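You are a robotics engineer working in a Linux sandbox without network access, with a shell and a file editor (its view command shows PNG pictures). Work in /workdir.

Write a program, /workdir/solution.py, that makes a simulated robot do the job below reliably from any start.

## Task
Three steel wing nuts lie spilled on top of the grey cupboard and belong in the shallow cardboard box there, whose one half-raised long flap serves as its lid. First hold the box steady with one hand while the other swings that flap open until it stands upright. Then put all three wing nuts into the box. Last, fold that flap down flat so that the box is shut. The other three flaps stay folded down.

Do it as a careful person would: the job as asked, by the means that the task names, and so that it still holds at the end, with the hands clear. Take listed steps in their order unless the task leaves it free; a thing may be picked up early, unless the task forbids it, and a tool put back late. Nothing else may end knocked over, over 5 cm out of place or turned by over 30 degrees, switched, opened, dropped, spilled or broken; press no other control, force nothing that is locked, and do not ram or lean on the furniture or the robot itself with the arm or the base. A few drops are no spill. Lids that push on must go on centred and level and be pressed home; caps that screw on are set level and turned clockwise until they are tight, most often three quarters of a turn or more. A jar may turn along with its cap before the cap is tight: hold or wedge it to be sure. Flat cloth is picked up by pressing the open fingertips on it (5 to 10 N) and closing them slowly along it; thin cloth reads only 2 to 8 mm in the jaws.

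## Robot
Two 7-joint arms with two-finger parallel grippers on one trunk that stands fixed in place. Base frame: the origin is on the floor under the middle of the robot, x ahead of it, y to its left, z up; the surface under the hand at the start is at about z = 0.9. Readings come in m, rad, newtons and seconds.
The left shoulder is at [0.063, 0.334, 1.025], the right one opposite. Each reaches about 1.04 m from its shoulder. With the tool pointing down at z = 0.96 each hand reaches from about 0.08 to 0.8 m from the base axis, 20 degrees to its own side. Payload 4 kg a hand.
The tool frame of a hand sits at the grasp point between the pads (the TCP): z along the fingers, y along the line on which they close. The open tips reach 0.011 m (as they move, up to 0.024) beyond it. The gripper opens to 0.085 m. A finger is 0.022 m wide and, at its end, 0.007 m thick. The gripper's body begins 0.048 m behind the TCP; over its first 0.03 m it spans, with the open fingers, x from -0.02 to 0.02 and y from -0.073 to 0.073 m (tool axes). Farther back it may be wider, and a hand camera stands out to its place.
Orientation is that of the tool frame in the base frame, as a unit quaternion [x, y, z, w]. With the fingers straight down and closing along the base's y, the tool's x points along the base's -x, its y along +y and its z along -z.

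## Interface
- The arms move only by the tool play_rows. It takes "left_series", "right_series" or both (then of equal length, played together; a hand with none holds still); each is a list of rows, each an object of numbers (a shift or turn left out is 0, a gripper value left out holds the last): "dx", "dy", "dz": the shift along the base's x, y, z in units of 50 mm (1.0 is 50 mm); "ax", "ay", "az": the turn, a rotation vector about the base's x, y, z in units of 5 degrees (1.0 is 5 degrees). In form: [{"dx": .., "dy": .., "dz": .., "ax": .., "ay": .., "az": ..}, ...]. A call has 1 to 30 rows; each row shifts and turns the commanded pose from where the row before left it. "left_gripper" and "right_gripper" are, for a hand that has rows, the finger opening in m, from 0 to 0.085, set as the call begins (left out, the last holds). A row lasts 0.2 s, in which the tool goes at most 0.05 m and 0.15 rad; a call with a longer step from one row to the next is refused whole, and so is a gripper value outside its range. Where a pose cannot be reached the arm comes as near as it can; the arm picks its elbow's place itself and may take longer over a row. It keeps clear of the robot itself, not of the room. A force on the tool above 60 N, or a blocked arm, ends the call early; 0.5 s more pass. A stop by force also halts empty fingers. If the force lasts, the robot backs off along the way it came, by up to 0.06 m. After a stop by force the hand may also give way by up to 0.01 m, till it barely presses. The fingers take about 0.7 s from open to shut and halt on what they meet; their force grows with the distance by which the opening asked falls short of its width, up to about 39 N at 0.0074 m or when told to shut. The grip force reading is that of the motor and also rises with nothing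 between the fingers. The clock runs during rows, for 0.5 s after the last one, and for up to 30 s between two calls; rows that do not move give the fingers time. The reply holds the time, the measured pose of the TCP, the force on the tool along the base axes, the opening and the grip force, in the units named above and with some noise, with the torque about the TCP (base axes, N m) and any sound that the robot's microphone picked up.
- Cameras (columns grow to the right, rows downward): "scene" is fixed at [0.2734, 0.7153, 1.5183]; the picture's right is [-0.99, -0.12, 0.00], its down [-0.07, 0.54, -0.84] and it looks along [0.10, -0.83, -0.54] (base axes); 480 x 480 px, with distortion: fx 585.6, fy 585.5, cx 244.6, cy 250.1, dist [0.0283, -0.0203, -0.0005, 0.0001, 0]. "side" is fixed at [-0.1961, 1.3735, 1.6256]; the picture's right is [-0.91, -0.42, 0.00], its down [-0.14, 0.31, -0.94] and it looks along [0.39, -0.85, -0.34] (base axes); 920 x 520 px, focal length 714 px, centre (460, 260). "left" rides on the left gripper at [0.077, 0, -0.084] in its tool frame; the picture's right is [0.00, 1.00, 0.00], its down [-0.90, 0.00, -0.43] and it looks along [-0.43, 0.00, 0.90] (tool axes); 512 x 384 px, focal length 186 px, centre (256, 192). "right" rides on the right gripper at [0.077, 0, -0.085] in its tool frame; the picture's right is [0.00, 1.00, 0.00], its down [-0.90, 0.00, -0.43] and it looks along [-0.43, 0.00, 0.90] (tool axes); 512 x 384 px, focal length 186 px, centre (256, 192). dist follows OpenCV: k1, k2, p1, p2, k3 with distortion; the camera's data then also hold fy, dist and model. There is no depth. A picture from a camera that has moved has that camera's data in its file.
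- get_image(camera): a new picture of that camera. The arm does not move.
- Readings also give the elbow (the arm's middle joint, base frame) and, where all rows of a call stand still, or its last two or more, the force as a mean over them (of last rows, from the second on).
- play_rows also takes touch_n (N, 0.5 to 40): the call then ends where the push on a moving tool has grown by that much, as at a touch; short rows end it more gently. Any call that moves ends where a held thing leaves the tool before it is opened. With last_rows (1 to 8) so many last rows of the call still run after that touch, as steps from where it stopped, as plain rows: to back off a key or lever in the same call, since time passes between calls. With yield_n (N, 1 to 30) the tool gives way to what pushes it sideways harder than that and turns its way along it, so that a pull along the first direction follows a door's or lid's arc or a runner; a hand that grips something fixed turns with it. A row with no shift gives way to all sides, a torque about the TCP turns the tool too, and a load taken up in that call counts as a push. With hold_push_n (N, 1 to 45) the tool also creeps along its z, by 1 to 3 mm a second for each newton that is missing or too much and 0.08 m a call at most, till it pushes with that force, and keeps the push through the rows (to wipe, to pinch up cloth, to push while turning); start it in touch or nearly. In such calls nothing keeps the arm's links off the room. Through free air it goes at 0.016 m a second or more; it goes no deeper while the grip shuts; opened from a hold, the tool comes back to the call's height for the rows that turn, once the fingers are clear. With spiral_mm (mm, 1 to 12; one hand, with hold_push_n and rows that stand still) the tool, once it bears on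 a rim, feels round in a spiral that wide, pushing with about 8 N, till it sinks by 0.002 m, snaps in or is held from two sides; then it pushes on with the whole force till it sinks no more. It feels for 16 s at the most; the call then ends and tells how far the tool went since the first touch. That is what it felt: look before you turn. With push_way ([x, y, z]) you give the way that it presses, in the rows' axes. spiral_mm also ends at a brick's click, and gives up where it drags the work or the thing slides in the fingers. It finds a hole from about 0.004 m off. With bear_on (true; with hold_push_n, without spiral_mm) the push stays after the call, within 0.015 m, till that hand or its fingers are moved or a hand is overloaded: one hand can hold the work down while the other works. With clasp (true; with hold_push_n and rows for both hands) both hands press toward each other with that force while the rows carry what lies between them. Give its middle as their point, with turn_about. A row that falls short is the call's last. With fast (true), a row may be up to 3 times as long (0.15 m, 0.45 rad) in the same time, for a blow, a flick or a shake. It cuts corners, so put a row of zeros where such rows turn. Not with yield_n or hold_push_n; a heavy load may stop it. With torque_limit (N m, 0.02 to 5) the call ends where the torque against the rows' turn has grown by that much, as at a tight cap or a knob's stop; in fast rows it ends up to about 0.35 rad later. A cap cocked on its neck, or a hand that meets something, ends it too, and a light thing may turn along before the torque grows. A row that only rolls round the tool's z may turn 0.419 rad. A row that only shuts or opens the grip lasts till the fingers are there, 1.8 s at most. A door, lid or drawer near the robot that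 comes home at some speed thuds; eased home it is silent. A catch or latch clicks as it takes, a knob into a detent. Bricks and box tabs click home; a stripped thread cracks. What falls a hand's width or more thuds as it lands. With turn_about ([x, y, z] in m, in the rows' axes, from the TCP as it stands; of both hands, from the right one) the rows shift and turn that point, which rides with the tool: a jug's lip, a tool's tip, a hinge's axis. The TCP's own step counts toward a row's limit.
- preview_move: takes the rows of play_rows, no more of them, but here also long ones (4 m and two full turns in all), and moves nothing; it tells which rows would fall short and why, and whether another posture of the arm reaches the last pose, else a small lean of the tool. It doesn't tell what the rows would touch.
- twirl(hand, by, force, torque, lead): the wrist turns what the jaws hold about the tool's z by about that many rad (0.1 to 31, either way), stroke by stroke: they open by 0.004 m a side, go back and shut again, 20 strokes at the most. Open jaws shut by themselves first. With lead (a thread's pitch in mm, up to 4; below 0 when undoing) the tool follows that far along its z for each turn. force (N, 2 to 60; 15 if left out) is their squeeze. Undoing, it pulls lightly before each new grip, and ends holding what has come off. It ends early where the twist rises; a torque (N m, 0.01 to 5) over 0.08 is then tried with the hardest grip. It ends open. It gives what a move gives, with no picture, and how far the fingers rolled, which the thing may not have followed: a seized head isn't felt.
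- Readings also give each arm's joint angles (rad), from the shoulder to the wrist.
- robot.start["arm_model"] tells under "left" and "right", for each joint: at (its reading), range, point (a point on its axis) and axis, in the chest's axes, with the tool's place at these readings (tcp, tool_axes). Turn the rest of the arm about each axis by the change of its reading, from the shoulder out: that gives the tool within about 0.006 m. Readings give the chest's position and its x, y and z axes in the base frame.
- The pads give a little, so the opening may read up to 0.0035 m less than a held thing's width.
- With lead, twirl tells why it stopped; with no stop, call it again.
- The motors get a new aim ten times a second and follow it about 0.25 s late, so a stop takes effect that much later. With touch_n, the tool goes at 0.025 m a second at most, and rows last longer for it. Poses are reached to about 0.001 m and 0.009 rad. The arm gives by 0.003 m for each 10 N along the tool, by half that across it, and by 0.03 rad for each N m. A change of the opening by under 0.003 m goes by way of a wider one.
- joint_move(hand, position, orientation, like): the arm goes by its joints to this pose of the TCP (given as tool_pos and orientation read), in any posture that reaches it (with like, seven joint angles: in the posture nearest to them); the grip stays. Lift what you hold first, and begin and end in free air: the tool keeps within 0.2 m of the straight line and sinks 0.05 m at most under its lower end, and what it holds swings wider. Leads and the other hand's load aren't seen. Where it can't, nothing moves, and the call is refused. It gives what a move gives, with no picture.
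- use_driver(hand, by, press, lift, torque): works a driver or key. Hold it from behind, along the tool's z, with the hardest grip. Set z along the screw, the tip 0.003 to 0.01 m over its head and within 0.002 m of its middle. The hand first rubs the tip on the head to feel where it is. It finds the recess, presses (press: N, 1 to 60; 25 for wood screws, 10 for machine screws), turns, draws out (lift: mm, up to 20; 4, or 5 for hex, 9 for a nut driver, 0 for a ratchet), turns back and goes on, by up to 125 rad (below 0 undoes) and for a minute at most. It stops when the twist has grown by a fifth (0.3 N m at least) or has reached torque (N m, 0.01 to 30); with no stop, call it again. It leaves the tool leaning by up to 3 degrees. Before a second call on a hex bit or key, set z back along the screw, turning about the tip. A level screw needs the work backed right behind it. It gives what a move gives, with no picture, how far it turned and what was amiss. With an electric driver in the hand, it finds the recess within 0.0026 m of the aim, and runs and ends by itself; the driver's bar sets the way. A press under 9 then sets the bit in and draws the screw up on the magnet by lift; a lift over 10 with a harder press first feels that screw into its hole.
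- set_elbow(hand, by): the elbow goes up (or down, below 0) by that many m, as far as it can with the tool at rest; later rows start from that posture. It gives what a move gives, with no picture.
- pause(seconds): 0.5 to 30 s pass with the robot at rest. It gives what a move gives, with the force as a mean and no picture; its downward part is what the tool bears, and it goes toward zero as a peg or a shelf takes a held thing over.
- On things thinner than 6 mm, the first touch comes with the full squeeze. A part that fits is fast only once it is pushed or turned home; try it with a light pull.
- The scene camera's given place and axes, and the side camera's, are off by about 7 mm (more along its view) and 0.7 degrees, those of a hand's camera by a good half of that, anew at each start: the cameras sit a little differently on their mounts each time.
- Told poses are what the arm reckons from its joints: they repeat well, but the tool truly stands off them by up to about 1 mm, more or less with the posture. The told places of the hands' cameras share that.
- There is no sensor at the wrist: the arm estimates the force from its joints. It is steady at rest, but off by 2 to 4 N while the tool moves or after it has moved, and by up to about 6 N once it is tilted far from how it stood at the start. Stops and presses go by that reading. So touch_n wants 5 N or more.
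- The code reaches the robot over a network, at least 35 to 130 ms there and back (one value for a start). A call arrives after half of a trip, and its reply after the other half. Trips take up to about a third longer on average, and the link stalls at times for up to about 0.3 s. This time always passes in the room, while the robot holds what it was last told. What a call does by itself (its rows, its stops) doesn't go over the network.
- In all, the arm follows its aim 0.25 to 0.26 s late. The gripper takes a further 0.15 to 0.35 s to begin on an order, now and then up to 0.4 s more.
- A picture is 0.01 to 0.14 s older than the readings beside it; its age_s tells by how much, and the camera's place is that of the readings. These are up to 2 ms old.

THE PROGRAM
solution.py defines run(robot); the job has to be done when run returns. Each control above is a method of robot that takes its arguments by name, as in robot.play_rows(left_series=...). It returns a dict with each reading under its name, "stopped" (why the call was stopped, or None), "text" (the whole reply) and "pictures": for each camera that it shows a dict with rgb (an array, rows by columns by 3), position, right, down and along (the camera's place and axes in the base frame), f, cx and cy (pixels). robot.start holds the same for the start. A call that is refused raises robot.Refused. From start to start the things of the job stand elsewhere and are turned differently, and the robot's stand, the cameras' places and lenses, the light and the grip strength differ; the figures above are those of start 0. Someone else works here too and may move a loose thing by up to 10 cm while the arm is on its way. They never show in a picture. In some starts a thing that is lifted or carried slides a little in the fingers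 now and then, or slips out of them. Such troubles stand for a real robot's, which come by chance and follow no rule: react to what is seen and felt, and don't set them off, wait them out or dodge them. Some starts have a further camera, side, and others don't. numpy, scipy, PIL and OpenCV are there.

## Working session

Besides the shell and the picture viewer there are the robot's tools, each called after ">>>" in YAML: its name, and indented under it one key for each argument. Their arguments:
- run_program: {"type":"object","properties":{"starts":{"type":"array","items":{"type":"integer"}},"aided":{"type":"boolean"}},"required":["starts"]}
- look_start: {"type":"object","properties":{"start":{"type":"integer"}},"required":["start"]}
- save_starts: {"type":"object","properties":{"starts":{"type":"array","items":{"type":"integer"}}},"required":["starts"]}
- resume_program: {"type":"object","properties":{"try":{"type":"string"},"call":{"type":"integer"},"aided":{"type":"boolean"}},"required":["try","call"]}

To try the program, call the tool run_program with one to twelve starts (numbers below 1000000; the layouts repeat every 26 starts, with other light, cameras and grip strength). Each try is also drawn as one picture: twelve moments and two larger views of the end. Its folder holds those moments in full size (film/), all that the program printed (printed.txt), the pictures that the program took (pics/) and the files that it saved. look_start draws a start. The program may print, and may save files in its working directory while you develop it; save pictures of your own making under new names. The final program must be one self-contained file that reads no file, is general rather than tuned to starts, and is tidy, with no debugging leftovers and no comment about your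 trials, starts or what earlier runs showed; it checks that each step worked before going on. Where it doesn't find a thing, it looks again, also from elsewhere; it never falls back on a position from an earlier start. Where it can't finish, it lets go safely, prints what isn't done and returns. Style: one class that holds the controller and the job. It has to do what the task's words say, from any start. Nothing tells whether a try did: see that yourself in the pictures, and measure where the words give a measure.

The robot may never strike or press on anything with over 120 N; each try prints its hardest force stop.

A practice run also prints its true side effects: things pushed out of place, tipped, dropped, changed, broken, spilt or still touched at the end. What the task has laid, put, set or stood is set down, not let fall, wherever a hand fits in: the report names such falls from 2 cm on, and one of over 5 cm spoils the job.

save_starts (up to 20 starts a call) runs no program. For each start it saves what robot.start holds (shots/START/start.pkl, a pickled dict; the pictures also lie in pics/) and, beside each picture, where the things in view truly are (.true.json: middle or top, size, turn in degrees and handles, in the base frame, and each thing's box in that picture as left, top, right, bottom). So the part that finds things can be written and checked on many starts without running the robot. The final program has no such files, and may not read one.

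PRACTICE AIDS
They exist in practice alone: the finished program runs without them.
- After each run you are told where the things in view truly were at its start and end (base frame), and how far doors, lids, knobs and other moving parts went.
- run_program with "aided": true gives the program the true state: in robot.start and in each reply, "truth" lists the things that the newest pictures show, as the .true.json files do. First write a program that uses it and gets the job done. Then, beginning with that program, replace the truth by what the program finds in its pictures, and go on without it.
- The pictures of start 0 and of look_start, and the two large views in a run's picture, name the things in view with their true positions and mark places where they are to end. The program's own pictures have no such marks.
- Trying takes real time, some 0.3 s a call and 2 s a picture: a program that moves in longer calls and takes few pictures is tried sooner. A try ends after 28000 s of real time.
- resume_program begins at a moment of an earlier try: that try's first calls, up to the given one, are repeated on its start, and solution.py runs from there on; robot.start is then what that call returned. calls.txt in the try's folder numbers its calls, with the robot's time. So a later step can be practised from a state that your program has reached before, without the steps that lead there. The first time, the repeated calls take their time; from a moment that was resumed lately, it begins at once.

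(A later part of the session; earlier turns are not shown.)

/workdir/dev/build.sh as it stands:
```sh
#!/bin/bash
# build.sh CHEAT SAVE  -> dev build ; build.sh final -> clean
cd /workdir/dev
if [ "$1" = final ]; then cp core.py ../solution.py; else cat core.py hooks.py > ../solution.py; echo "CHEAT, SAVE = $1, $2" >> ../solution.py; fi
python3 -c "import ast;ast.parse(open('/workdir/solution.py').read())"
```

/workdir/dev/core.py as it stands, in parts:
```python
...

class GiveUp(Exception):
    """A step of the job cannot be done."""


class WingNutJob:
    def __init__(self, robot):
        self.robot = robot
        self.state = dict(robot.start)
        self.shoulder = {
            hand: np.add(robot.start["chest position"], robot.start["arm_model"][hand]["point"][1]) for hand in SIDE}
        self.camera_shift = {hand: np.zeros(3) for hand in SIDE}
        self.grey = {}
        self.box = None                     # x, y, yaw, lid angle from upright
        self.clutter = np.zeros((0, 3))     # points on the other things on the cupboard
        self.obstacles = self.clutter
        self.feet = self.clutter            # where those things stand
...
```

>>> run_program:
  starts: [105,113,114,115,116,117,118,119]
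  aided: true

```text
start 105: the program ran to its end; ended at 206 s after 116 calls; force stops 0; side effects: none; picture: runs/018_start105/film.png
truly, at the start (base frame, m): sample carton middle [0.56, -0.148, 0.937], turned 90.0 degrees; sample carton front flap middle [0.629, -0.148, 1.011], turned to 45.0 degrees (shut 90.0, open 0.0); wing nut middle [0.427, -0.152, 0.91], turned 92.0 degrees; sample carton top [0.56, -0.148, 0.908], turned 90.0 degrees; wing nut middle [0.492, 0.119, 0.91], turned 168.0 degrees; wing nut middle [0.394, 0.081, 0.91], turned 61.0 degrees; sample carton back flap middle [0.504, -0.148, 0.982], turned to 84.0 degrees (shut 90.0, open 0.0); sample carton left flap middle [0.56, -0.311, 0.972], turned to 89.4 degrees (shut 90.0, open 0.0); glue remover spray trigger middle [0.62, 0.173, 1.08], turned to -0.0 degrees (shut 0.0, open 20.0); measuring jug middle [0.43, 0.303, 0.972], turned -90.0 degrees; sample carton right flap middle [0.56, 0.015, 0.972], turned to 89.4 degrees (shut 90.0, open 0.0); glue remover spray middle [0.62, 0.143, 1.012], turned -90.0 degrees; gear oil bottle middle [0.45, 0.482, 1.011], turned -90.0 degrees
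truly, at the end (base frame, m): sample carton middle [0.56, -0.148, 0.937], turned 90.0 degrees; sample carton front flap middle [0.616, -0.148, 0.977], turned to 90.6 degrees (shut 90.0, open 0.0); wing nut middle [0.609, -0.168, 0.918], turned 87.0 degrees; sample carton top [0.56, -0.148, 0.908], turned 90.0 degrees; wing nut middle [0.593, -0.208, 0.918], turned -90.0 degrees; wing nut middle [0.609, -0.112, 0.918], turned 180.0 degrees; measuring jug middle [0.43, 0.303, 0.972], turned -90.0 degrees; gear oil bottle middle [0.45, 0.482, 1.011], turned -90.0 degrees; sample carton left flap middle [0.56, -0.311, 0.972], turned to 90.0 degrees (shut 90.0, open 0.0); sample carton back flap middle [0.505, -0.148, 0.977], turned to 90.4 degrees (shut 90.0, open 0.0); glue remover spray trigger middle [0.62, 0.173, 1.08], turned to -0.0 degrees (shut 0.0, open 20.0); funnel middle [0.63, 0.402, 0.962], turned -90.0 degrees; glue remover spray middle [0.62, 0.143, 1.012], turned -90.0 degrees
truly, parts that move: sample carton front flap turns from 90 (shut) to 0 (open) degrees: 45 at the start, -0.4 to 90.6 on the way, 90.6 at the end; sample carton back flap turns from 90 (shut) to 0 (open) degrees: 84 at the start, 84 to 90.6 on the way, 90.4 at the end; sample carton left flap turns from 90 (shut) to 0 (open) degrees: 89.4 at the start, 89.4 to 90.1 on the way, 90 at the end; glue remover spray trigger turns from 0 (shut) to 20 (open) degrees: -0 at the start, -0 to -0 on the way, -0 at the end; sample carton right flap turns from 90 (shut) to 0 (open) degrees: 89.4 at the start, 89.4 to 90.1 on the way, 90 at the end

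start 113: the program ran to its end; ended at 256 s after 138 calls; force stops 0; side effects: none; picture: runs/018_start113/film.png
truly, at the start (base frame, m): sample carton middle [0.528, -0.182, 0.937], turned 85.0 degrees; sample carton front flap middle [0.597, -0.188, 1.011], turned to 45.0 degrees (shut 90.0, open 0.0); wing nut middle [0.338, -0.076, 0.91], turned 58.0 degrees; sample carton top [0.528, -0.182, 0.908], turned 85.0 degrees; wing nut middle [0.359, -0.225, 0.91], turned -11.0 degrees; wing nut middle [0.517, 0.158, 0.91], turned 55.0 degrees; sample carton back flap middle [0.473, -0.177, 0.982], turned to 84.0 degrees (shut 90.0, open 0.0); sample carton right flap middle [0.543, -0.019, 0.972], turned to 89.4 degrees (shut 90.0, open 0.0); sample carton left flap middle [0.513, -0.344, 0.972], turned to 89.4 degrees (shut 90.0, open 0.0); glue remover spray trigger middle [0.62, 0.182, 1.08], turned to -0.0 degrees (shut 0.0, open 20.0); glue remover spray middle [0.62, 0.152, 1.012], turned -90.0 degrees; measuring jug middle [0.43, 0.312, 0.972], turned -90.0 degrees; lid middle [0.45, 0.491, 1.115], turned -90.0 degrees
truly, at the end (base frame, m): sample carton middle [0.529, -0.182, 0.937], turned 85.0 degrees; sample carton front flap middle [0.584, -0.187, 0.977], turned to 90.6 degrees (shut 90.0, open 0.0); wing nut middle [0.581, -0.153, 0.918], turned 174.0 degrees; sample carton top [0.529, -0.182, 0.908], turned 85.0 degrees; wing nut middle [0.574, -0.225, 0.918], turned -6.0 degrees; wing nut middle [0.58, -0.191, 0.918], turned -10.0 degrees; lid middle [0.45, 0.491, 1.115], turned -90.0 degrees; measuring jug middle [0.429, 0.312, 0.972], turned -91.0 degrees; gear oil bottle middle [0.45, 0.491, 1.011], turned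 -90.0 degrees; sample carton left flap middle [0.514, -0.345, 0.972], turned to 90.0 degrees (shut 90.0, open 0.0); sample carton back flap middle [0.474, -0.177, 0.977], turned to 90.4 degrees (shut 90.0, open 0.0); glue remover spray trigger middle [0.62, 0.182, 1.08], turned to -0.0 degrees (shut 0.0, open 20.0); glue remover spray middle [0.62, 0.152, 1.012], turned -90.0 degrees; funnel middle [0.63, 0.411, 0.962], turned -90.0 degrees
truly, parts that move: sample carton front flap turns from 90 (shut) to 0 (open) degrees: 45 at the start, -1.7 to 90.6 on the way, 90.6 at the end; sample carton back flap turns from 90 (shut) to 0 (open) degrees: 84 at the start, 84 to 90.6 on the way, 90.4 at the end; sample carton right flap turns from 90 (shut) to 0 (open) degrees: 89.4 at the start, 89.4 to 90 on the way, 90 at the end; sample carton left flap turns from 90 (shut) to 0 (open) degrees: 89.4 at the start, 89.4 to 90 on the way, 90 at the end; glue remover spray trigger turns from 0 (shut) to 20 (open) degrees: -0 at the start, -0 to -0 on the way, -0 at the end

start 114: the program ran to its end; ended at 250 s after 138 calls; force stops 0; side effects: none; picture: runs/018_start114/film.png
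truly, at the start (base frame, m): sample carton middle [0.542, -0.05, 0.937], turned 90.0 degrees; sample carton front flap middle [0.611, -0.05, 1.011], turned to 45.0 degrees (shut 90.0, open 0.0); wing nut middle [0.368, -0.243, 0.91], turned -47.0 degrees; sample carton top [0.542, -0.05, 0.908], turned 90.0 degrees; wing nut middle [0.403, -0.107, 0.91], turned -141.0 degrees; wing nut middle [0.373, 0.152, 0.91], turned 39.0 degrees; sample carton right flap middle [0.542, 0.113, 0.972], turned to 89.4 degrees (shut 90.0, open 0.0); sample carton left flap middle [0.542, -0.213, 0.972], turned to 89.4 degrees (shut 90.0, open 0.0); sample carton back flap middle [0.486, -0.05, 0.982], turned to 84.0 degrees (shut 90.0, open 0.0); glue remover spray trigger middle [0.602, 0.271, 1.08], turned to -0.0 degrees (shut 0.0, open 20.0); glue remover spray middle [0.602, 0.241, 1.012], turned -90.0 degrees; measuring jug middle [0.412, 0.401, 0.972], turned -90.0 degrees
truly, at the end (base frame, m): sample carton middle [0.545, -0.051, 0.937], turned 90.0 degrees; sample carton front flap middle [0.601, -0.051, 0.977], turned to 90.6 degrees (shut 90.0, open 0.0); wing nut middle [0.592, -0.017, 0.918], turned 0.0 degrees; wing nut middle [0.594, -0.052, 0.918], turned -1.0 degrees; wing nut middle [0.59, -0.089, 0.918], turned 0.0 degrees; measuring jug middle [0.412, 0.401, 0.972], turned -90.0 degrees; glue remover spray trigger middle [0.602, 0.271, 1.08], turned to -0.0 degrees (shut 0.0, open 20.0); gear oil bottle middle [0.432, 0.58, 1.011], turned -90.0 degrees; sample carton left flap middle [0.544, -0.214, 0.972], turned to 90.0 degrees (shut 90.0, open 0.0); glue remover spray middle [0.602, 0.241, 1.012], turned -90.0 degrees; sample carton right flap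 middle [0.547, 0.112, 0.972], turned to 90.0 degrees (shut 90.0, open 0.0); sample carton back flap middle [0.49, -0.05, 0.977], turned to 90.4 degrees (shut 90.0, open 0.0)
truly, parts that move: sample carton front flap turns from 90 (shut) to 0 (open) degrees: 45 at the start, 1.7 to 90.6 on the way, 90.6 at the end; sample carton right flap turns from 90 (shut) to 0 (open) degrees: 89.4 at the start, 89.4 to 90.1 on the way, 90 at the end; sample carton left flap turns from 90 (shut) to 0 (open) degrees: 89.4 at the start, 89.4 to 90.1 on the way, 90 at the end; sample carton back flap turns from 90 (shut) to 0 (open) degrees: 84 at the start, 84 to 90.6 on the way, 90.4 at the end; glue remover spray trigger turns from 0 (shut) to 20 (open) degrees: -0 at the start, -0 to -0 on the way, -0 at the end

start 115: the program ran to its end; ended at 198 s after 114 calls; force stops 0; side effects: none; picture: runs/018_start115/film.png
truly, at the start (base frame, m): sample carton middle [0.56, -0.077, 0.937], turned 90.0 degrees; sample carton front flap middle [0.629, -0.077, 1.011], turned to 45.0 degrees (shut 90.0, open 0.0); wing nut middle [0.353, 0.02, 0.91], turned -75.0 degrees; wing nut middle [0.399, 0.171, 0.91], turned -84.0 degrees; wing nut middle [0.533, 0.199, 0.91], turned 180.0 degrees; sample carton back flap middle [0.504, -0.077, 0.982], turned to 84.0 degrees (shut 90.0, open 0.0); sample carton left flap middle [0.56, -0.24, 0.972], turned to 89.4 degrees (shut 90.0, open 0.0); glue remover spray trigger middle [0.62, 0.243, 1.08], turned to -0.0 degrees (shut 0.0, open 20.0); sample carton right flap middle [0.56, 0.086, 0.972], turned to 89.4 degrees (shut 90.0, open 0.0); measuring jug middle [0.43, 0.374, 0.972], turned -90.0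 degrees; glue remover spray middle [0.62, 0.213, 1.012], turned -90.0 degrees; lid middle [0.45, 0.553, 1.115], turned -90.0 degrees
truly, at the end (base frame, m): sample carton middle [0.559, -0.077, 0.937], turned 90.0 degrees; sample carton front flap middle [0.614, -0.076, 0.977], turned to 90.6 degrees (shut 90.0, open 0.0); wing nut middle [0.604, -0.039, 0.918], turned 0.0 degrees; wing nut middle [0.606, -0.099, 0.918], turned 179.0 degrees; wing nut middle [0.606, -0.138, 0.918], turned 174.0 degrees; measuring jug middle [0.43, 0.374, 0.972], turned -90.0 degrees; lid middle [0.45, 0.553, 1.115], turned -90.0 degrees; gear oil bottle middle [0.45, 0.553, 1.011], turned -90.0 degrees; glue remover spray trigger middle [0.62, 0.243, 1.08], turned to -0.0 degrees (shut 0.0, open 20.0); sample carton left flap middle [0.56, -0.24, 0.972], turned to 90.0 degrees (shut 90.0, open 0.0); sample carton back flap middle [0.503, -0.077, 0.977], turned to 90.4 degrees (shut 90.0, open 0.0); glue remover spray middle [0.62, 0.213, 1.012], turned -90.0 degrees; sample carton right flap middle [0.558, 0.086, 0.972], turned to 90.0 degrees (shut 90.0, open 0.0)
truly, parts that move: sample carton front flap turns from 90 (shut) to 0 (open) degrees: 45 at the start, -0.3 to 90.6 on the way, 90.6 at the end; sample carton back flap turns from 90 (shut) to 0 (open) degrees: 84 at the start, 84 to 90.6 on the way, 90.4 at the end; sample carton left flap turns from 90 (shut) to 0 (open) degrees: 89.4 at the start, 89.4 to 90.1 on the way, 90 at the end; glue remover spray trigger turns from 0 (shut) to 20 (open) degrees: -0 at the start, -0 to -0 on the way, -0 at the end; sample carton right flap turns from 90 (shut) to 0 (open) degrees: 89.4 at the start, 89.4 to 90.1 on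 the way, 90 at the end

start 116: the program ran to its end; ended at 196 s after 113 calls; force stops 0; side effects: none; picture: runs/018_start116/film.png
truly, at the start (base frame, m): sample carton middle [0.556, -0.071, 0.937], turned 85.0 degrees; sample carton front flap middle [0.625, -0.077, 1.011], turned to 45.0 degrees (shut 90.0, open 0.0); wing nut middle [0.391, -0.11, 0.91], turned 153.0 degrees; sample carton top [0.556, -0.071, 0.908], turned 85.0 degrees; wing nut middle [0.388, 0.043, 0.91], turned 125.0 degrees; wing nut middle [0.387, 0.215, 0.91], turned 6.0 degrees; sample carton back flap middle [0.5, -0.066, 0.982], turned to 84.0 degrees (shut 90.0, open 0.0); sample carton left flap middle [0.542, -0.233, 0.972], turned to 89.4 degrees (shut 90.0, open 0.0); sample carton right flap middle [0.57, 0.091, 0.972], turned to 89.4 degrees (shut 90.0, open 0.0); glue remover spray trigger middle [0.614, 0.271, 1.08], turned to -0.0 degrees (shut 0.0, open 20.0); glue remover spray middle [0.614, 0.24, 1.012], turned -90.0 degrees; measuring jug middle [0.424, 0.4, 0.972], turned -90.0 degrees
truly, at the end (base frame, m): sample carton middle [0.555, -0.071, 0.937], turned 85.0 degrees; sample carton front flap middle [0.61, -0.075, 0.977], turned to 90.6 degrees (shut 90.0, open 0.0); wing nut middle [0.604, -0.04, 0.918], turned 174.0 degrees; sample carton top [0.555, -0.071, 0.908], turned 85.0 degrees; wing nut middle [0.598, -0.112, 0.918], turned 160.0 degrees; wing nut middle [0.603, -0.074, 0.918], turned -5.0 degrees; measuring jug middle [0.424, 0.4, 0.972], turned -90.0 degrees; glue remover spray trigger middle [0.614, 0.271, 1.08], turned to -0.0 degrees (shut 0.0, open 20.0); sample carton left flap middle [0.541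, -0.233, 0.972], turned to 90.0 degrees (shut 90.0, open 0.0); glue remover spray middle [0.614, 0.24, 1.012], turned -90.0 degrees; sample carton back flap middle [0.5, -0.066, 0.977], turned to 90.4 degrees (shut 90.0, open 0.0); sample carton right flap middle [0.568, 0.092, 0.972], turned to 90.0 degrees (shut 90.0, open 0.0)
truly, parts that move: sample carton front flap turns from 90 (shut) to 0 (open) degrees: 45 at the start, -1 to 90.6 on the way, 90.6 at the end; sample carton back flap turns from 90 (shut) to 0 (open) degrees: 84 at the start, 84 to 90.6 on the way, 90.4 at the end; sample carton left flap turns from 90 (shut) to 0 (open) degrees: 89.4 at the start, 89.4 to 90.1 on the way, 90 at the end; sample carton right flap turns from 90 (shut) to 0 (open) degrees: 89.4 at the start, 89.4 to 90.1 on the way, 90 at the end; glue remover spray trigger turns from 0 (shut) to 20 (open) degrees: -0 at the start, -0 to -0 on the way, -0 at the end

start 117: the program ran to its end; ended at 255 s after 138 calls; force stops 0; side effects: none; picture: runs/018_start117/film.png
truly, at the start (base frame, m): sample carton middle [0.674, -0.101, 0.937], turned 91.0 degrees; sample carton front flap middle [0.743, -0.1, 1.011], turned to 45.0 degrees (shut 90.0, open 0.0); wing nut middle [0.388, 0.076, 0.91], turned -120.0 degrees; wing nut middle [0.438, -0.009, 0.91], turned 91.0 degrees; wing nut middle [0.361, 0.233, 0.91], turned -61.0 degrees; sample carton back flap middle [0.618, -0.101, 0.982], turned to 84.0 degrees (shut 90.0, open 0.0); glue remover spray trigger middle [0.628, 0.271, 1.08], turned to -0.0 degrees (shut 0.0, open 20.0); sample carton left flap middle [0.676, -0.264, 0.972], turned to 89.4 degrees (shut 90.0, open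 0.0); glue remover spray middle [0.628, 0.241, 1.012], turned -90.0 degrees; sample carton right flap middle [0.672, 0.062, 0.972], turned to 89.4 degrees (shut 90.0, open 0.0); measuring jug middle [0.438, 0.401, 0.972], turned -90.0 degrees
truly, at the end (base frame, m): sample carton middle [0.675, -0.101, 0.937], turned 91.0 degrees; sample carton front flap middle [0.731, -0.101, 0.977], turned to 90.6 degrees (shut 90.0, open 0.0); wing nut middle [0.721, -0.087, 0.918], turned 0.0 degrees; wing nut middle [0.721, -0.135, 0.918], turned -179.0 degrees; wing nut middle [0.721, -0.038, 0.918], turned 1.0 degrees; measuring jug middle [0.438, 0.401, 0.972], turned -90.0 degrees; lid middle [0.458, 0.58, 1.115], turned -90.0 degrees; gear oil bottle middle [0.458, 0.58, 1.011], turned -90.0 degrees; glue remover spray trigger middle [0.628, 0.271, 1.08], turned to -0.0 degrees (shut 0.0, open 20.0); glue remover spray middle [0.628, 0.241, 1.012], turned -90.0 degrees
truly, parts that move: sample carton front flap turns from 90 (shut) to 0 (open) degrees: 45 at the start, -1.1 to 90.6 on the way, 90.6 at the end; sample carton back flap turns from 90 (shut) to 0 (open) degrees: 84 at the start, 84 to 90.6 on the way, 90.3 at the end; glue remover spray trigger turns from 0 (shut) to 20 (open) degrees: -0 at the start, -0 to -0 on the way, -0 at the end; sample carton left flap turns from 90 (shut) to 0 (open) degrees: 89.4 at the start, 89.4 to 90.1 on the way, 90 at the end; sample carton right flap turns from 90 (shut) to 0 (open) degrees: 89.4 at the start, 89.4 to 90.1 on the way, 90 at the end

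start 118: the program ran to its end; ended at 201 s after 113 calls; force stops 0; side effects: none; picture: runs/018_start118/film.png
truly, at the start (base frame, m): sample carton middle [0.609, -0.023, 0.937], turned 93.0 degrees; sample carton front flap middle [0.678, -0.019, 1.011], turned to 45.0 degrees (shut 90.0, open 0.0); wing nut middle [0.453, 0.013, 0.91], turned 156.0 degrees; wing nut middle [0.456, -0.16, 0.91], turned 94.0 degrees; wing nut middle [0.365, 0.042, 0.91], turned -60.0 degrees; sample carton back flap middle [0.553, -0.026, 0.982], turned to 84.0 degrees (shut 90.0, open 0.0); sample carton right flap middle [0.601, 0.14, 0.972], turned to 89.4 degrees (shut 90.0, open 0.0); sample carton left flap middle [0.617, -0.186, 0.972], turned to 89.4 degrees (shut 90.0, open 0.0); glue remover spray trigger middle [0.653, 0.321, 1.08], turned to -0.0 degrees (shut 0.0, open 20.0); glue remover spray middle [0.653, 0.291, 1.012], turned -90.0 degrees; measuring jug middle [0.463, 0.451, 0.972], turned -90.0 degrees
truly, at the end (base frame, m): sample carton middle [0.609, -0.023, 0.937], turned 93.0 degrees; sample carton front flap middle [0.665, -0.02, 0.977], turned to 90.6 degrees (shut 90.0, open 0.0); wing nut middle [0.653, 0.015, 0.918], turned -179.0 degrees; wing nut middle [0.652, -0.041, 0.919], turned 124.0 degrees; wing nut middle [0.657, -0.085, 0.918], turned -10.0 degrees; measuring jug middle [0.463, 0.451, 0.972], turned -90.0 degrees; lid middle [0.483, 0.63, 1.115], turned -90.0 degrees; glue remover spray trigger middle [0.653, 0.321, 1.08], turned to -0.0 degrees (shut 0.0, open 20.0); gear oil bottle middle [0.483, 0.63, 1.011], turned -90.0 degrees; glue remover spray middle [0.653, 0.291, 1.012], turned -90.0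 degrees; sample carton left flap middle [0.617, -0.185, 0.972], turned to 90.0 degrees (shut 90.0, open 0.0); sample carton right flap middle [0.601, 0.14, 0.972], turned to 90.0 degrees (shut 90.0, open 0.0)
truly, parts that move: sample carton front flap turns from 90 (shut) to 0 (open) degrees: 45 at the start, -1.3 to 90.6 on the way, 90.6 at the end; sample carton back flap turns from 90 (shut) to 0 (open) degrees: 84 at the start, 84 to 90.6 on the way, 90.4 at the end; sample carton right flap turns from 90 (shut) to 0 (open) degrees: 89.4 at the start, 89.4 to 90.1 on the way, 90 at the end; sample carton left flap turns from 90 (shut) to 0 (open) degrees: 89.4 at the start, 89.4 to 90.1 on the way, 90 at the end; glue remover spray trigger turns from 0 (shut) to 20 (open) degrees: -0 at the start, -0 to -0 on the way, -0 at the end

start 119: the program ran to its end; ended at 237 s after 136 calls; force stops 0; side effects: none; picture: runs/018_start119/film.png
truly, at the start (base frame, m): sample carton middle [0.61, -0.113, 0.937], turned 90.0 degrees; sample carton front flap middle [0.679, -0.113, 1.011], turned to 45.0 degrees (shut 90.0, open 0.0); wing nut middle [0.465, 0.023, 0.91], turned -44.0 degrees; wing nut middle [0.396, 0.141, 0.91], turned -164.0 degrees; wing nut middle [0.551, 0.149, 0.91], turned 37.0 degrees; sample carton back flap middle [0.554, -0.113, 0.982], turned to 84.0 degrees (shut 90.0, open 0.0); measuring jug middle [0.48, 0.336, 0.972], turned -90.0 degrees; sample carton right flap middle [0.61, 0.05, 0.972], turned to 89.4 degrees (shut 90.0, open 0.0); glue remover spray trigger middle [0.67, 0.207, 1.08], turned to -0.0 degrees (shut 0.0, open 20.0); glue remover spray middle [0.67, 0.176, 1.012], turned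 -90.0 degrees; sample carton left flap middle [0.61, -0.276, 0.972], turned to 89.4 degrees (shut 90.0, open 0.0); lid middle [0.5, 0.517, 1.115], turned -90.0 degrees
truly, at the end (base frame, m): sample carton middle [0.611, -0.114, 0.937], turned 90.0 degrees; sample carton front flap middle [0.666, -0.114, 0.977], turned to 90.6 degrees (shut 90.0, open 0.0); wing nut middle [0.641, -0.175, 0.918], turned -4.0 degrees; wing nut middle [0.659, -0.077, 0.918], turned -179.0 degrees; wing nut middle [0.663, -0.126, 0.918], turned 3.0 degrees; lid middle [0.5, 0.517, 1.115], turned -90.0 degrees; measuring jug middle [0.48, 0.336, 0.972], turned -90.0 degrees; gear oil bottle middle [0.5, 0.517, 1.011], turned -90.0 degrees; sample carton left flap middle [0.61, -0.277, 0.972], turned to 90.0 degrees (shut 90.0, open 0.0); sample carton back flap middle [0.555, -0.113, 0.977], turned to 90.4 degrees (shut 90.0, open 0.0); glue remover spray trigger middle [0.67, 0.207, 1.08], turned to -0.0 degrees (shut 0.0, open 20.0)
truly, parts that move: sample carton front flap turns from 90 (shut) to 0 (open) degrees: 45 at the start, -1.1 to 90.6 on the way, 90.6 at the end; sample carton back flap turns from 90 (shut) to 0 (open) degrees: 84 at the start, 84 to 90.6 on the way, 90.4 at the end; sample carton right flap turns from 90 (shut) to 0 (open) degrees: 89.4 at the start, 89.4 to 90.1 on the way, 90 at the end; glue remover spray trigger turns from 0 (shut) to 20 (open) degrees: -0 at the start, -0 to -0 on the way, -0 at the end; sample carton left flap turns from 90 (shut) to 0 (open) degrees: 89.4 at the start, 89.4 to 90.1 on the way, 90 at the end
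```

```bash
cd /workdir/dev; python3 summ.py 018 | cut -c1-260
```

```text
018_start105 picks TTT placed TTT surveys 2 lid -0/-0.4 -1/-0.4 49/48.4 90/90.6
018_start113 picks TFTT placed TTT surveys 3 lid -1/-1.7 -2/-1.7 51/50.2 92/90.6
      182.9 TIGHT ROUTE 0.004 left [0.441 0.197 0.949 0.001 0.42  1.575] [0.441 0.197 1.03  0.001 0.42  1.575] [ 0.484 -0.156  1.03   0.154 -0.225 -0.096] [ 0.484 -0.156  1.027  0.154 -0.225 -0.096]
018_start114 picks FTTT placed TTT surveys 3 lid 0/1.7 1/1.7 51/50.9 87/90.6
       38.1   play left 6 0.029 None [ 0.434  0.059  0.986 41.405 -0.322 89.567] w 0.0295 F [1.2, -0.9, 2.2] E1.43 stopped in row 5 (left hand): the held thing left the tool
018_start115 picks TTT placed TTT surveys 2 lid 0/-0.3 0/-0.3 51/50.5 94/90.6
018_start116 picks TTT placed TTT surveys 2 lid -2/-1.0 -2/-1.0 50/50.5 89/90.6
018_start117 picks FTTT placed TTT surveys 3 lid -2/-1.1 -2/-1.1 49/49.9 90/90.6
      247.0   play right 11 None None [  0.71   -0.177   1.209  20.499   0.023 -12.128] w 0.0 F [-0.1, 0.6, -0.4] E1.30 SHORT right hand out of reach, approached as far as the arm can: row 7 (row 7: joint 4 at its end (1 is at the shou
018_start118 picks TTT placed TTT surveys 2 lid -2/-1.3 -2/-1.3 50/49.4 88/90.6
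018_start119 picks TFTT placed TTT surveys 3 lid -2/-1.1 -1/-1.1 50/49.7 89/90.6
```

```bash
cd /workdir; for s in 113 114 117 119; do echo == $s; grep -B9 -m1 "PICKED False" runs/018_start$s/log.txt | sed 's/J \[[^]]*\]//' | cut -c1-210; done
```

```text
== 113
 108.8 true ([0.581, -0.153, 0.918], 174.0, 0) ([0.359, -0.225, 0.91], -11.0, 0) ([0.517, 0.158, 0.91], 55.0, 0)
 108.8 pinned [ 0.517  0.157  0.9   54.     0.21 ]
 108.8 grasp left [ 0.517  0.157  0.9   54.     0.21 ] 3.1 [ 0.514  0.154  0.927  7.053  9.708 54.   ] w0.034 room 0.015 0.0s
 111.1   play left 3 0.034 None [ 0.507  0.144  0.986  7.304  9.673 54.213] w 0.0335 F [-0.1, -0.6, 1.1]  E1.40 
 112.4   play left 4 None None [ 0.51   0.149  0.961  7.304  9.673 54.213] w 0.0335 F [0.7, 0.6, 0.6]  E1.39 
 114.4   play left 8 None 8 [ 0.514  0.153  0.927  6.901  9.963 54.058] w 0.0335 F [0.0, 1.1, 0.0]  E1.38 
 116.7   play left 6 0 None [ 0.514  0.154  0.928  6.946  9.932 53.542] w 0.0 F [0.8, 1.1, 1.1]  E1.38 
 118.9   play left 6 0.034 None [ 0.514  0.154  0.928  6.946  9.932 53.542] w 0.0341 F [0.7, 0.8, 1.3]  E1.38 
 120.4   play left 5 None None [ 0.507  0.143  0.986  6.811  9.91  53.955] w 0.0341 F [-0.4, -0.8, 0.6]  E1.40 
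 120.4 PICKED False 0.0341
== 114
  79.7 true ([0.368, -0.243, 0.91], -47.0, 0) ([0.403, -0.107, 0.91], -141.0, 0) ([0.373, 0.152, 0.91], 39.0, 0)
  79.7 pinned [ 0.405 -0.105  0.9   42.     0.193]
  79.7 grasp right [ 0.405 -0.105  0.9   42.     0.193] 10.4 [ 0.401 -0.106  0.927 11.738  2.495 12.   ] w0.045 room 0.012 0.0s
  81.9   play right 5 0.045 None [ 0.39  -0.109  0.986 11.957  2.722 11.662] w 0.0446 F [-2.2, 1.9, -1.8]  E1.44 
  83.2   play right 4 None None [ 0.394 -0.108  0.962 11.747  2.413 12.235] w 0.0446 F [0.0, 1.3, 0.2]  E1.44 
  85.4   play right 9 None 8 [ 0.401 -0.106  0.927 11.664  2.23  11.662] w 0.0446 F [-1.1, 1.7, -0.5]  E1.43 
  87.6   play right 6 0 None [ 0.401 -0.106  0.927 11.664  2.23  11.662] w 0.0 F [-1.2, 2.2, -0.5]  E1.43 
  89.9   play right 6 0.045 None [ 0.401 -0.106  0.927 11.664  2.23  11.662] w 0.0446 F [-1.3, 2.3, -0.9]  E1.43 
  91.5   play right 6 None None [ 0.389 -0.108  0.987 11.848  2.54  12.235] w 0.0446 F [-0.3, 1.5, -2.2]  E1.44 
  91.5 PICKED False 0.0446
== 117
  71.8 true ([0.388, 0.076, 0.91], -120.0, 0) ([0.438, -0.009, 0.91], 91.0, 0) ([0.361, 0.233, 0.91], -61.0, 0)
  71.8 pinned [  0.361   0.232   0.9   120.      0.223]
  71.8 grasp right [  0.361   0.232   0.9   120.      0.223] 2.0 [  0.363   0.228   0.927  -6.     10.392 -60.   ] w0.034 room 0.038 0.0s
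  73.3   play right 2 0.034 None [  0.369   0.216   0.986  -5.641  10.424 -60.09 ] w 0.034 F [-1.3, -0.2, -0.1]  E1.33 
  74.5   play right 4 None None [  0.365   0.222   0.961  -5.81   10.382 -59.99 ] w 0.034 F [-1.4, -1.2, 1.0]  E1.32 
  76.5   play right 8 None 8 [  0.363   0.229   0.928  -6.309  10.411 -60.09 ] w 0.034 F [0.1, -0.6, 0.5]  E1.31 
  78.7   play right 6 0 None [  0.363   0.229   0.928  -6.21   10.354 -60.09 ] w 0.0 F [0.1, -0.5, 0.4]  E1.31 
  80.9   play right 6 0.034 None [  0.363   0.229   0.928  -6.21   10.354 -60.09 ] w 0.034 F [0.0, -0.6, 0.6]  E1.31 
  82.3   play right 5 None None [  0.369   0.218   0.987  -6.152  10.453 -60.09 ] w 0.034 F [-0.8, 0.2, -0.9]  E1.33 
  82.3 PICKED False 0.034
== 119
  96.5 true ([0.465, 0.023, 0.91], -44.0, 0) ([0.659, -0.077, 0.918], -179.0, 0) ([0.551, 0.149, 0.91], 37.0, 0)
  96.5 pinned [  0.466   0.023   0.9   138.      0.228]
  96.5 grasp right [  0.466   0.023   0.9   138.      0.228] 9.0 [  0.459   0.026   0.928  21.384 -10.896 -27.   ] w0.036 room 0.016 0.1s
  99.2   play right 8 0.035835123713895786 None [  0.438   0.037   0.982  21.085 -11.078 -26.823] w 0.0356 F [3.0, -2.6, 2.7]  E1.39 
 100.9   play right 3 None None [  0.446   0.033   0.96   21.568 -11.083 -26.85 ] w 0.0356 F [3.0, -3.3, 1.3]  E1.38 
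 102.9   play right 8 None 8 [  0.459   0.026   0.928  21.11  -10.925 -27.192] w 0.0356 F [1.3, -1.8, 3.2]  E1.37 
 105.1   play right 6 0 None [  0.46    0.026   0.928  21.138 -10.813 -27.192] w 0.0 F [1.2, -3.2, 3.1]  E1.37 
 107.3   play right 6 0.035835123713895786 None [  0.46    0.026   0.928  21.138 -10.813 -27.192] w 0.036 F [1.1, -2.5, 2.5]  E1.37 
 108.9   play right 6 None None [  0.436   0.038   0.983  21.138 -10.813 -27.192] w 0.036 F [2.1, -4.1, 1.0]  E1.39 
 108.9 PICKED False 0.036
```

```bash
cd /workdir; for s in 113 114 117 119; do echo == $s; awk '/PICKED False/{f=1} f&&/ true \(/&&!/box /{print; exit}' runs/018_start$s/log.txt | cut -c1-200; done; for r in 012_start4 012_start7; do echo == $r; grep -A7 -B3 -E "play (left|right).* w 0.0 .*\((left|right) hand\): the held thing" runs/$r/log.txt | grep -E "held thing|true \(|PLACED|drop|PICKED" | sed 's/J \[[^]]*\]//' | cut -c1-220; done
```

```text
== 113
 127.1 true ([0.581, -0.153, 0.918], 174.0, 0) ([0.359, -0.225, 0.91], -11.0, 0) ([0.441, 0.215, 0.91], 55.0, 0)
== 114
  96.4 true ([0.368, -0.243, 0.91], -47.0, 0) ([0.385, -0.198, 0.91], -151.0, 0) ([0.373, 0.152, 0.91], 39.0, 0)
== 117
  89.3 true ([0.388, 0.076, 0.91], -120.0, 0) ([0.438, -0.009, 0.91], 91.0, 0) ([0.395, 0.183, 0.91], -53.0, 0)
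== 119
 118.5 true ([0.47, 0.074, 0.91], -41.0, 0) ([0.659, -0.077, 0.918], -179.0, 0) ([0.551, 0.149, 0.91], 37.0, 0)
== 012_start4
  76.6 PICKED True 0.0129
  79.0   play left 17 None None [ 0.49   0.067  1.03   2.039  1.103 39.77 ] w 0.0 F [0.0, 0.3, -0.1]  E1.39 stopped in row 10 (left hand): the held thing left the tool heard: thud
  82.8 true ([0.417, -0.083, 0.91], 93.0, 0) ([0.453, 0.132, 0.91], -170.0, 0) ([0.477, 0.172, 0.91], 53.0, 0)
 207.9 PICKED True 0.0129
 207.9 drop right 0.0129 -1.9 [0.03  0.036 0.032] [0.    0.    0.276] room 0.012 0.0s
 209.9   play right 6 None None [ 0.509 -0.071  1.025  0.     0.     0.344] w 0.0 F [0.9, -0.5, -1.3]  E1.39 stopped in row 5 (right hand): the held thing left the tool
 211.5 PLACED False
 212.8 true ([0.529, -0.161, 0.988], 178.0, 1) ([0.507, -0.215, 0.984], -178.0, 114) ([0.415, -0.243, 0.91], 56.0, 0)
== 012_start7
  36.2   play right 13 None 15 [ 0.622 -0.258  1.031 45.028  0.    -0.   ] w 0.0 F [-1.6, 1.2, -0.6]  E1.43 stopped in row 1 (left hand): the held thing left the tool
  41.9 box 2 [ 0.61  -0.168 -0.262 47.035] match 0.99 true ([0.61, -0.166], 0.0, [44.9]) 0.1s
 260.4 PICKED True 0.0125
 260.4 drop right 0.0125 -0.7 [0.039 0.036 0.034] [9.999 0.135 0.773] room 0.011 0.1s
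 261.6   play right 8 None None [  0.505  -0.245   1.006  23.643  -4.683 -11.969] w 0.0 F [-3.0, 1.7, -0.3]  E1.44 stopped in row 3 (right hand): the held thing left the tool
 263.1 PLACED False
 265.4 true ([0.436, -0.134, 0.905], -6.0, 114) ([0.594, -0.288, 0.988], 3.0, 1) ([0.489, -0.279, 0.905], -56.0, 114)
```

```bash
cd /workdir/dev; python3 - <<'E'
s=open('core.py').read()
old='''class GiveUp(Exception):
    """A step of the job cannot be done."""


class WingNutJob:
    def __init__'''
new='''class WingNutJob:
    """The controller and the job. A step that cannot be done raises RuntimeError with the reason."""

    def __init__'''
assert old in s
s=s.replace(old,new).replace('GiveUp','RuntimeError')
open('core.py','w').write(s)
h=open('hooks.py').read().replace('GiveUp','RuntimeError'); open('hooks.py','w').write(h)
E
grep -n RuntimeError core.py; awk 'length>120{print FNR": "length}' core.py; grep -nE "open\(|pickle|truth|print\(" core.py; ./build.sh final; cd ..; python3 -c "import solution"; cmp dev/core.py solution.py && echo same
```

```text
54:    """The controller and the job. A step that cannot be done raises RuntimeError with the reason."""
427:            raise RuntimeError("the cupboard was not found")
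561:        raise RuntimeError("the box was not found")
686:        raise RuntimeError("the box could not be held, or its lid does not stay upright")
703:        raise RuntimeError("the lid does not stay shut")
887:            raise RuntimeError(f"{missing} of the wing nuts could not be picked up and set down in the box")
903:        except RuntimeError as reason:
889:            print(f"Not sure: {missing} of the wing nuts can be seen neither in the box nor on the cupboard.")
904:            print(f"Not done: {', '.join(to_do)} ({reason}).")
same
```

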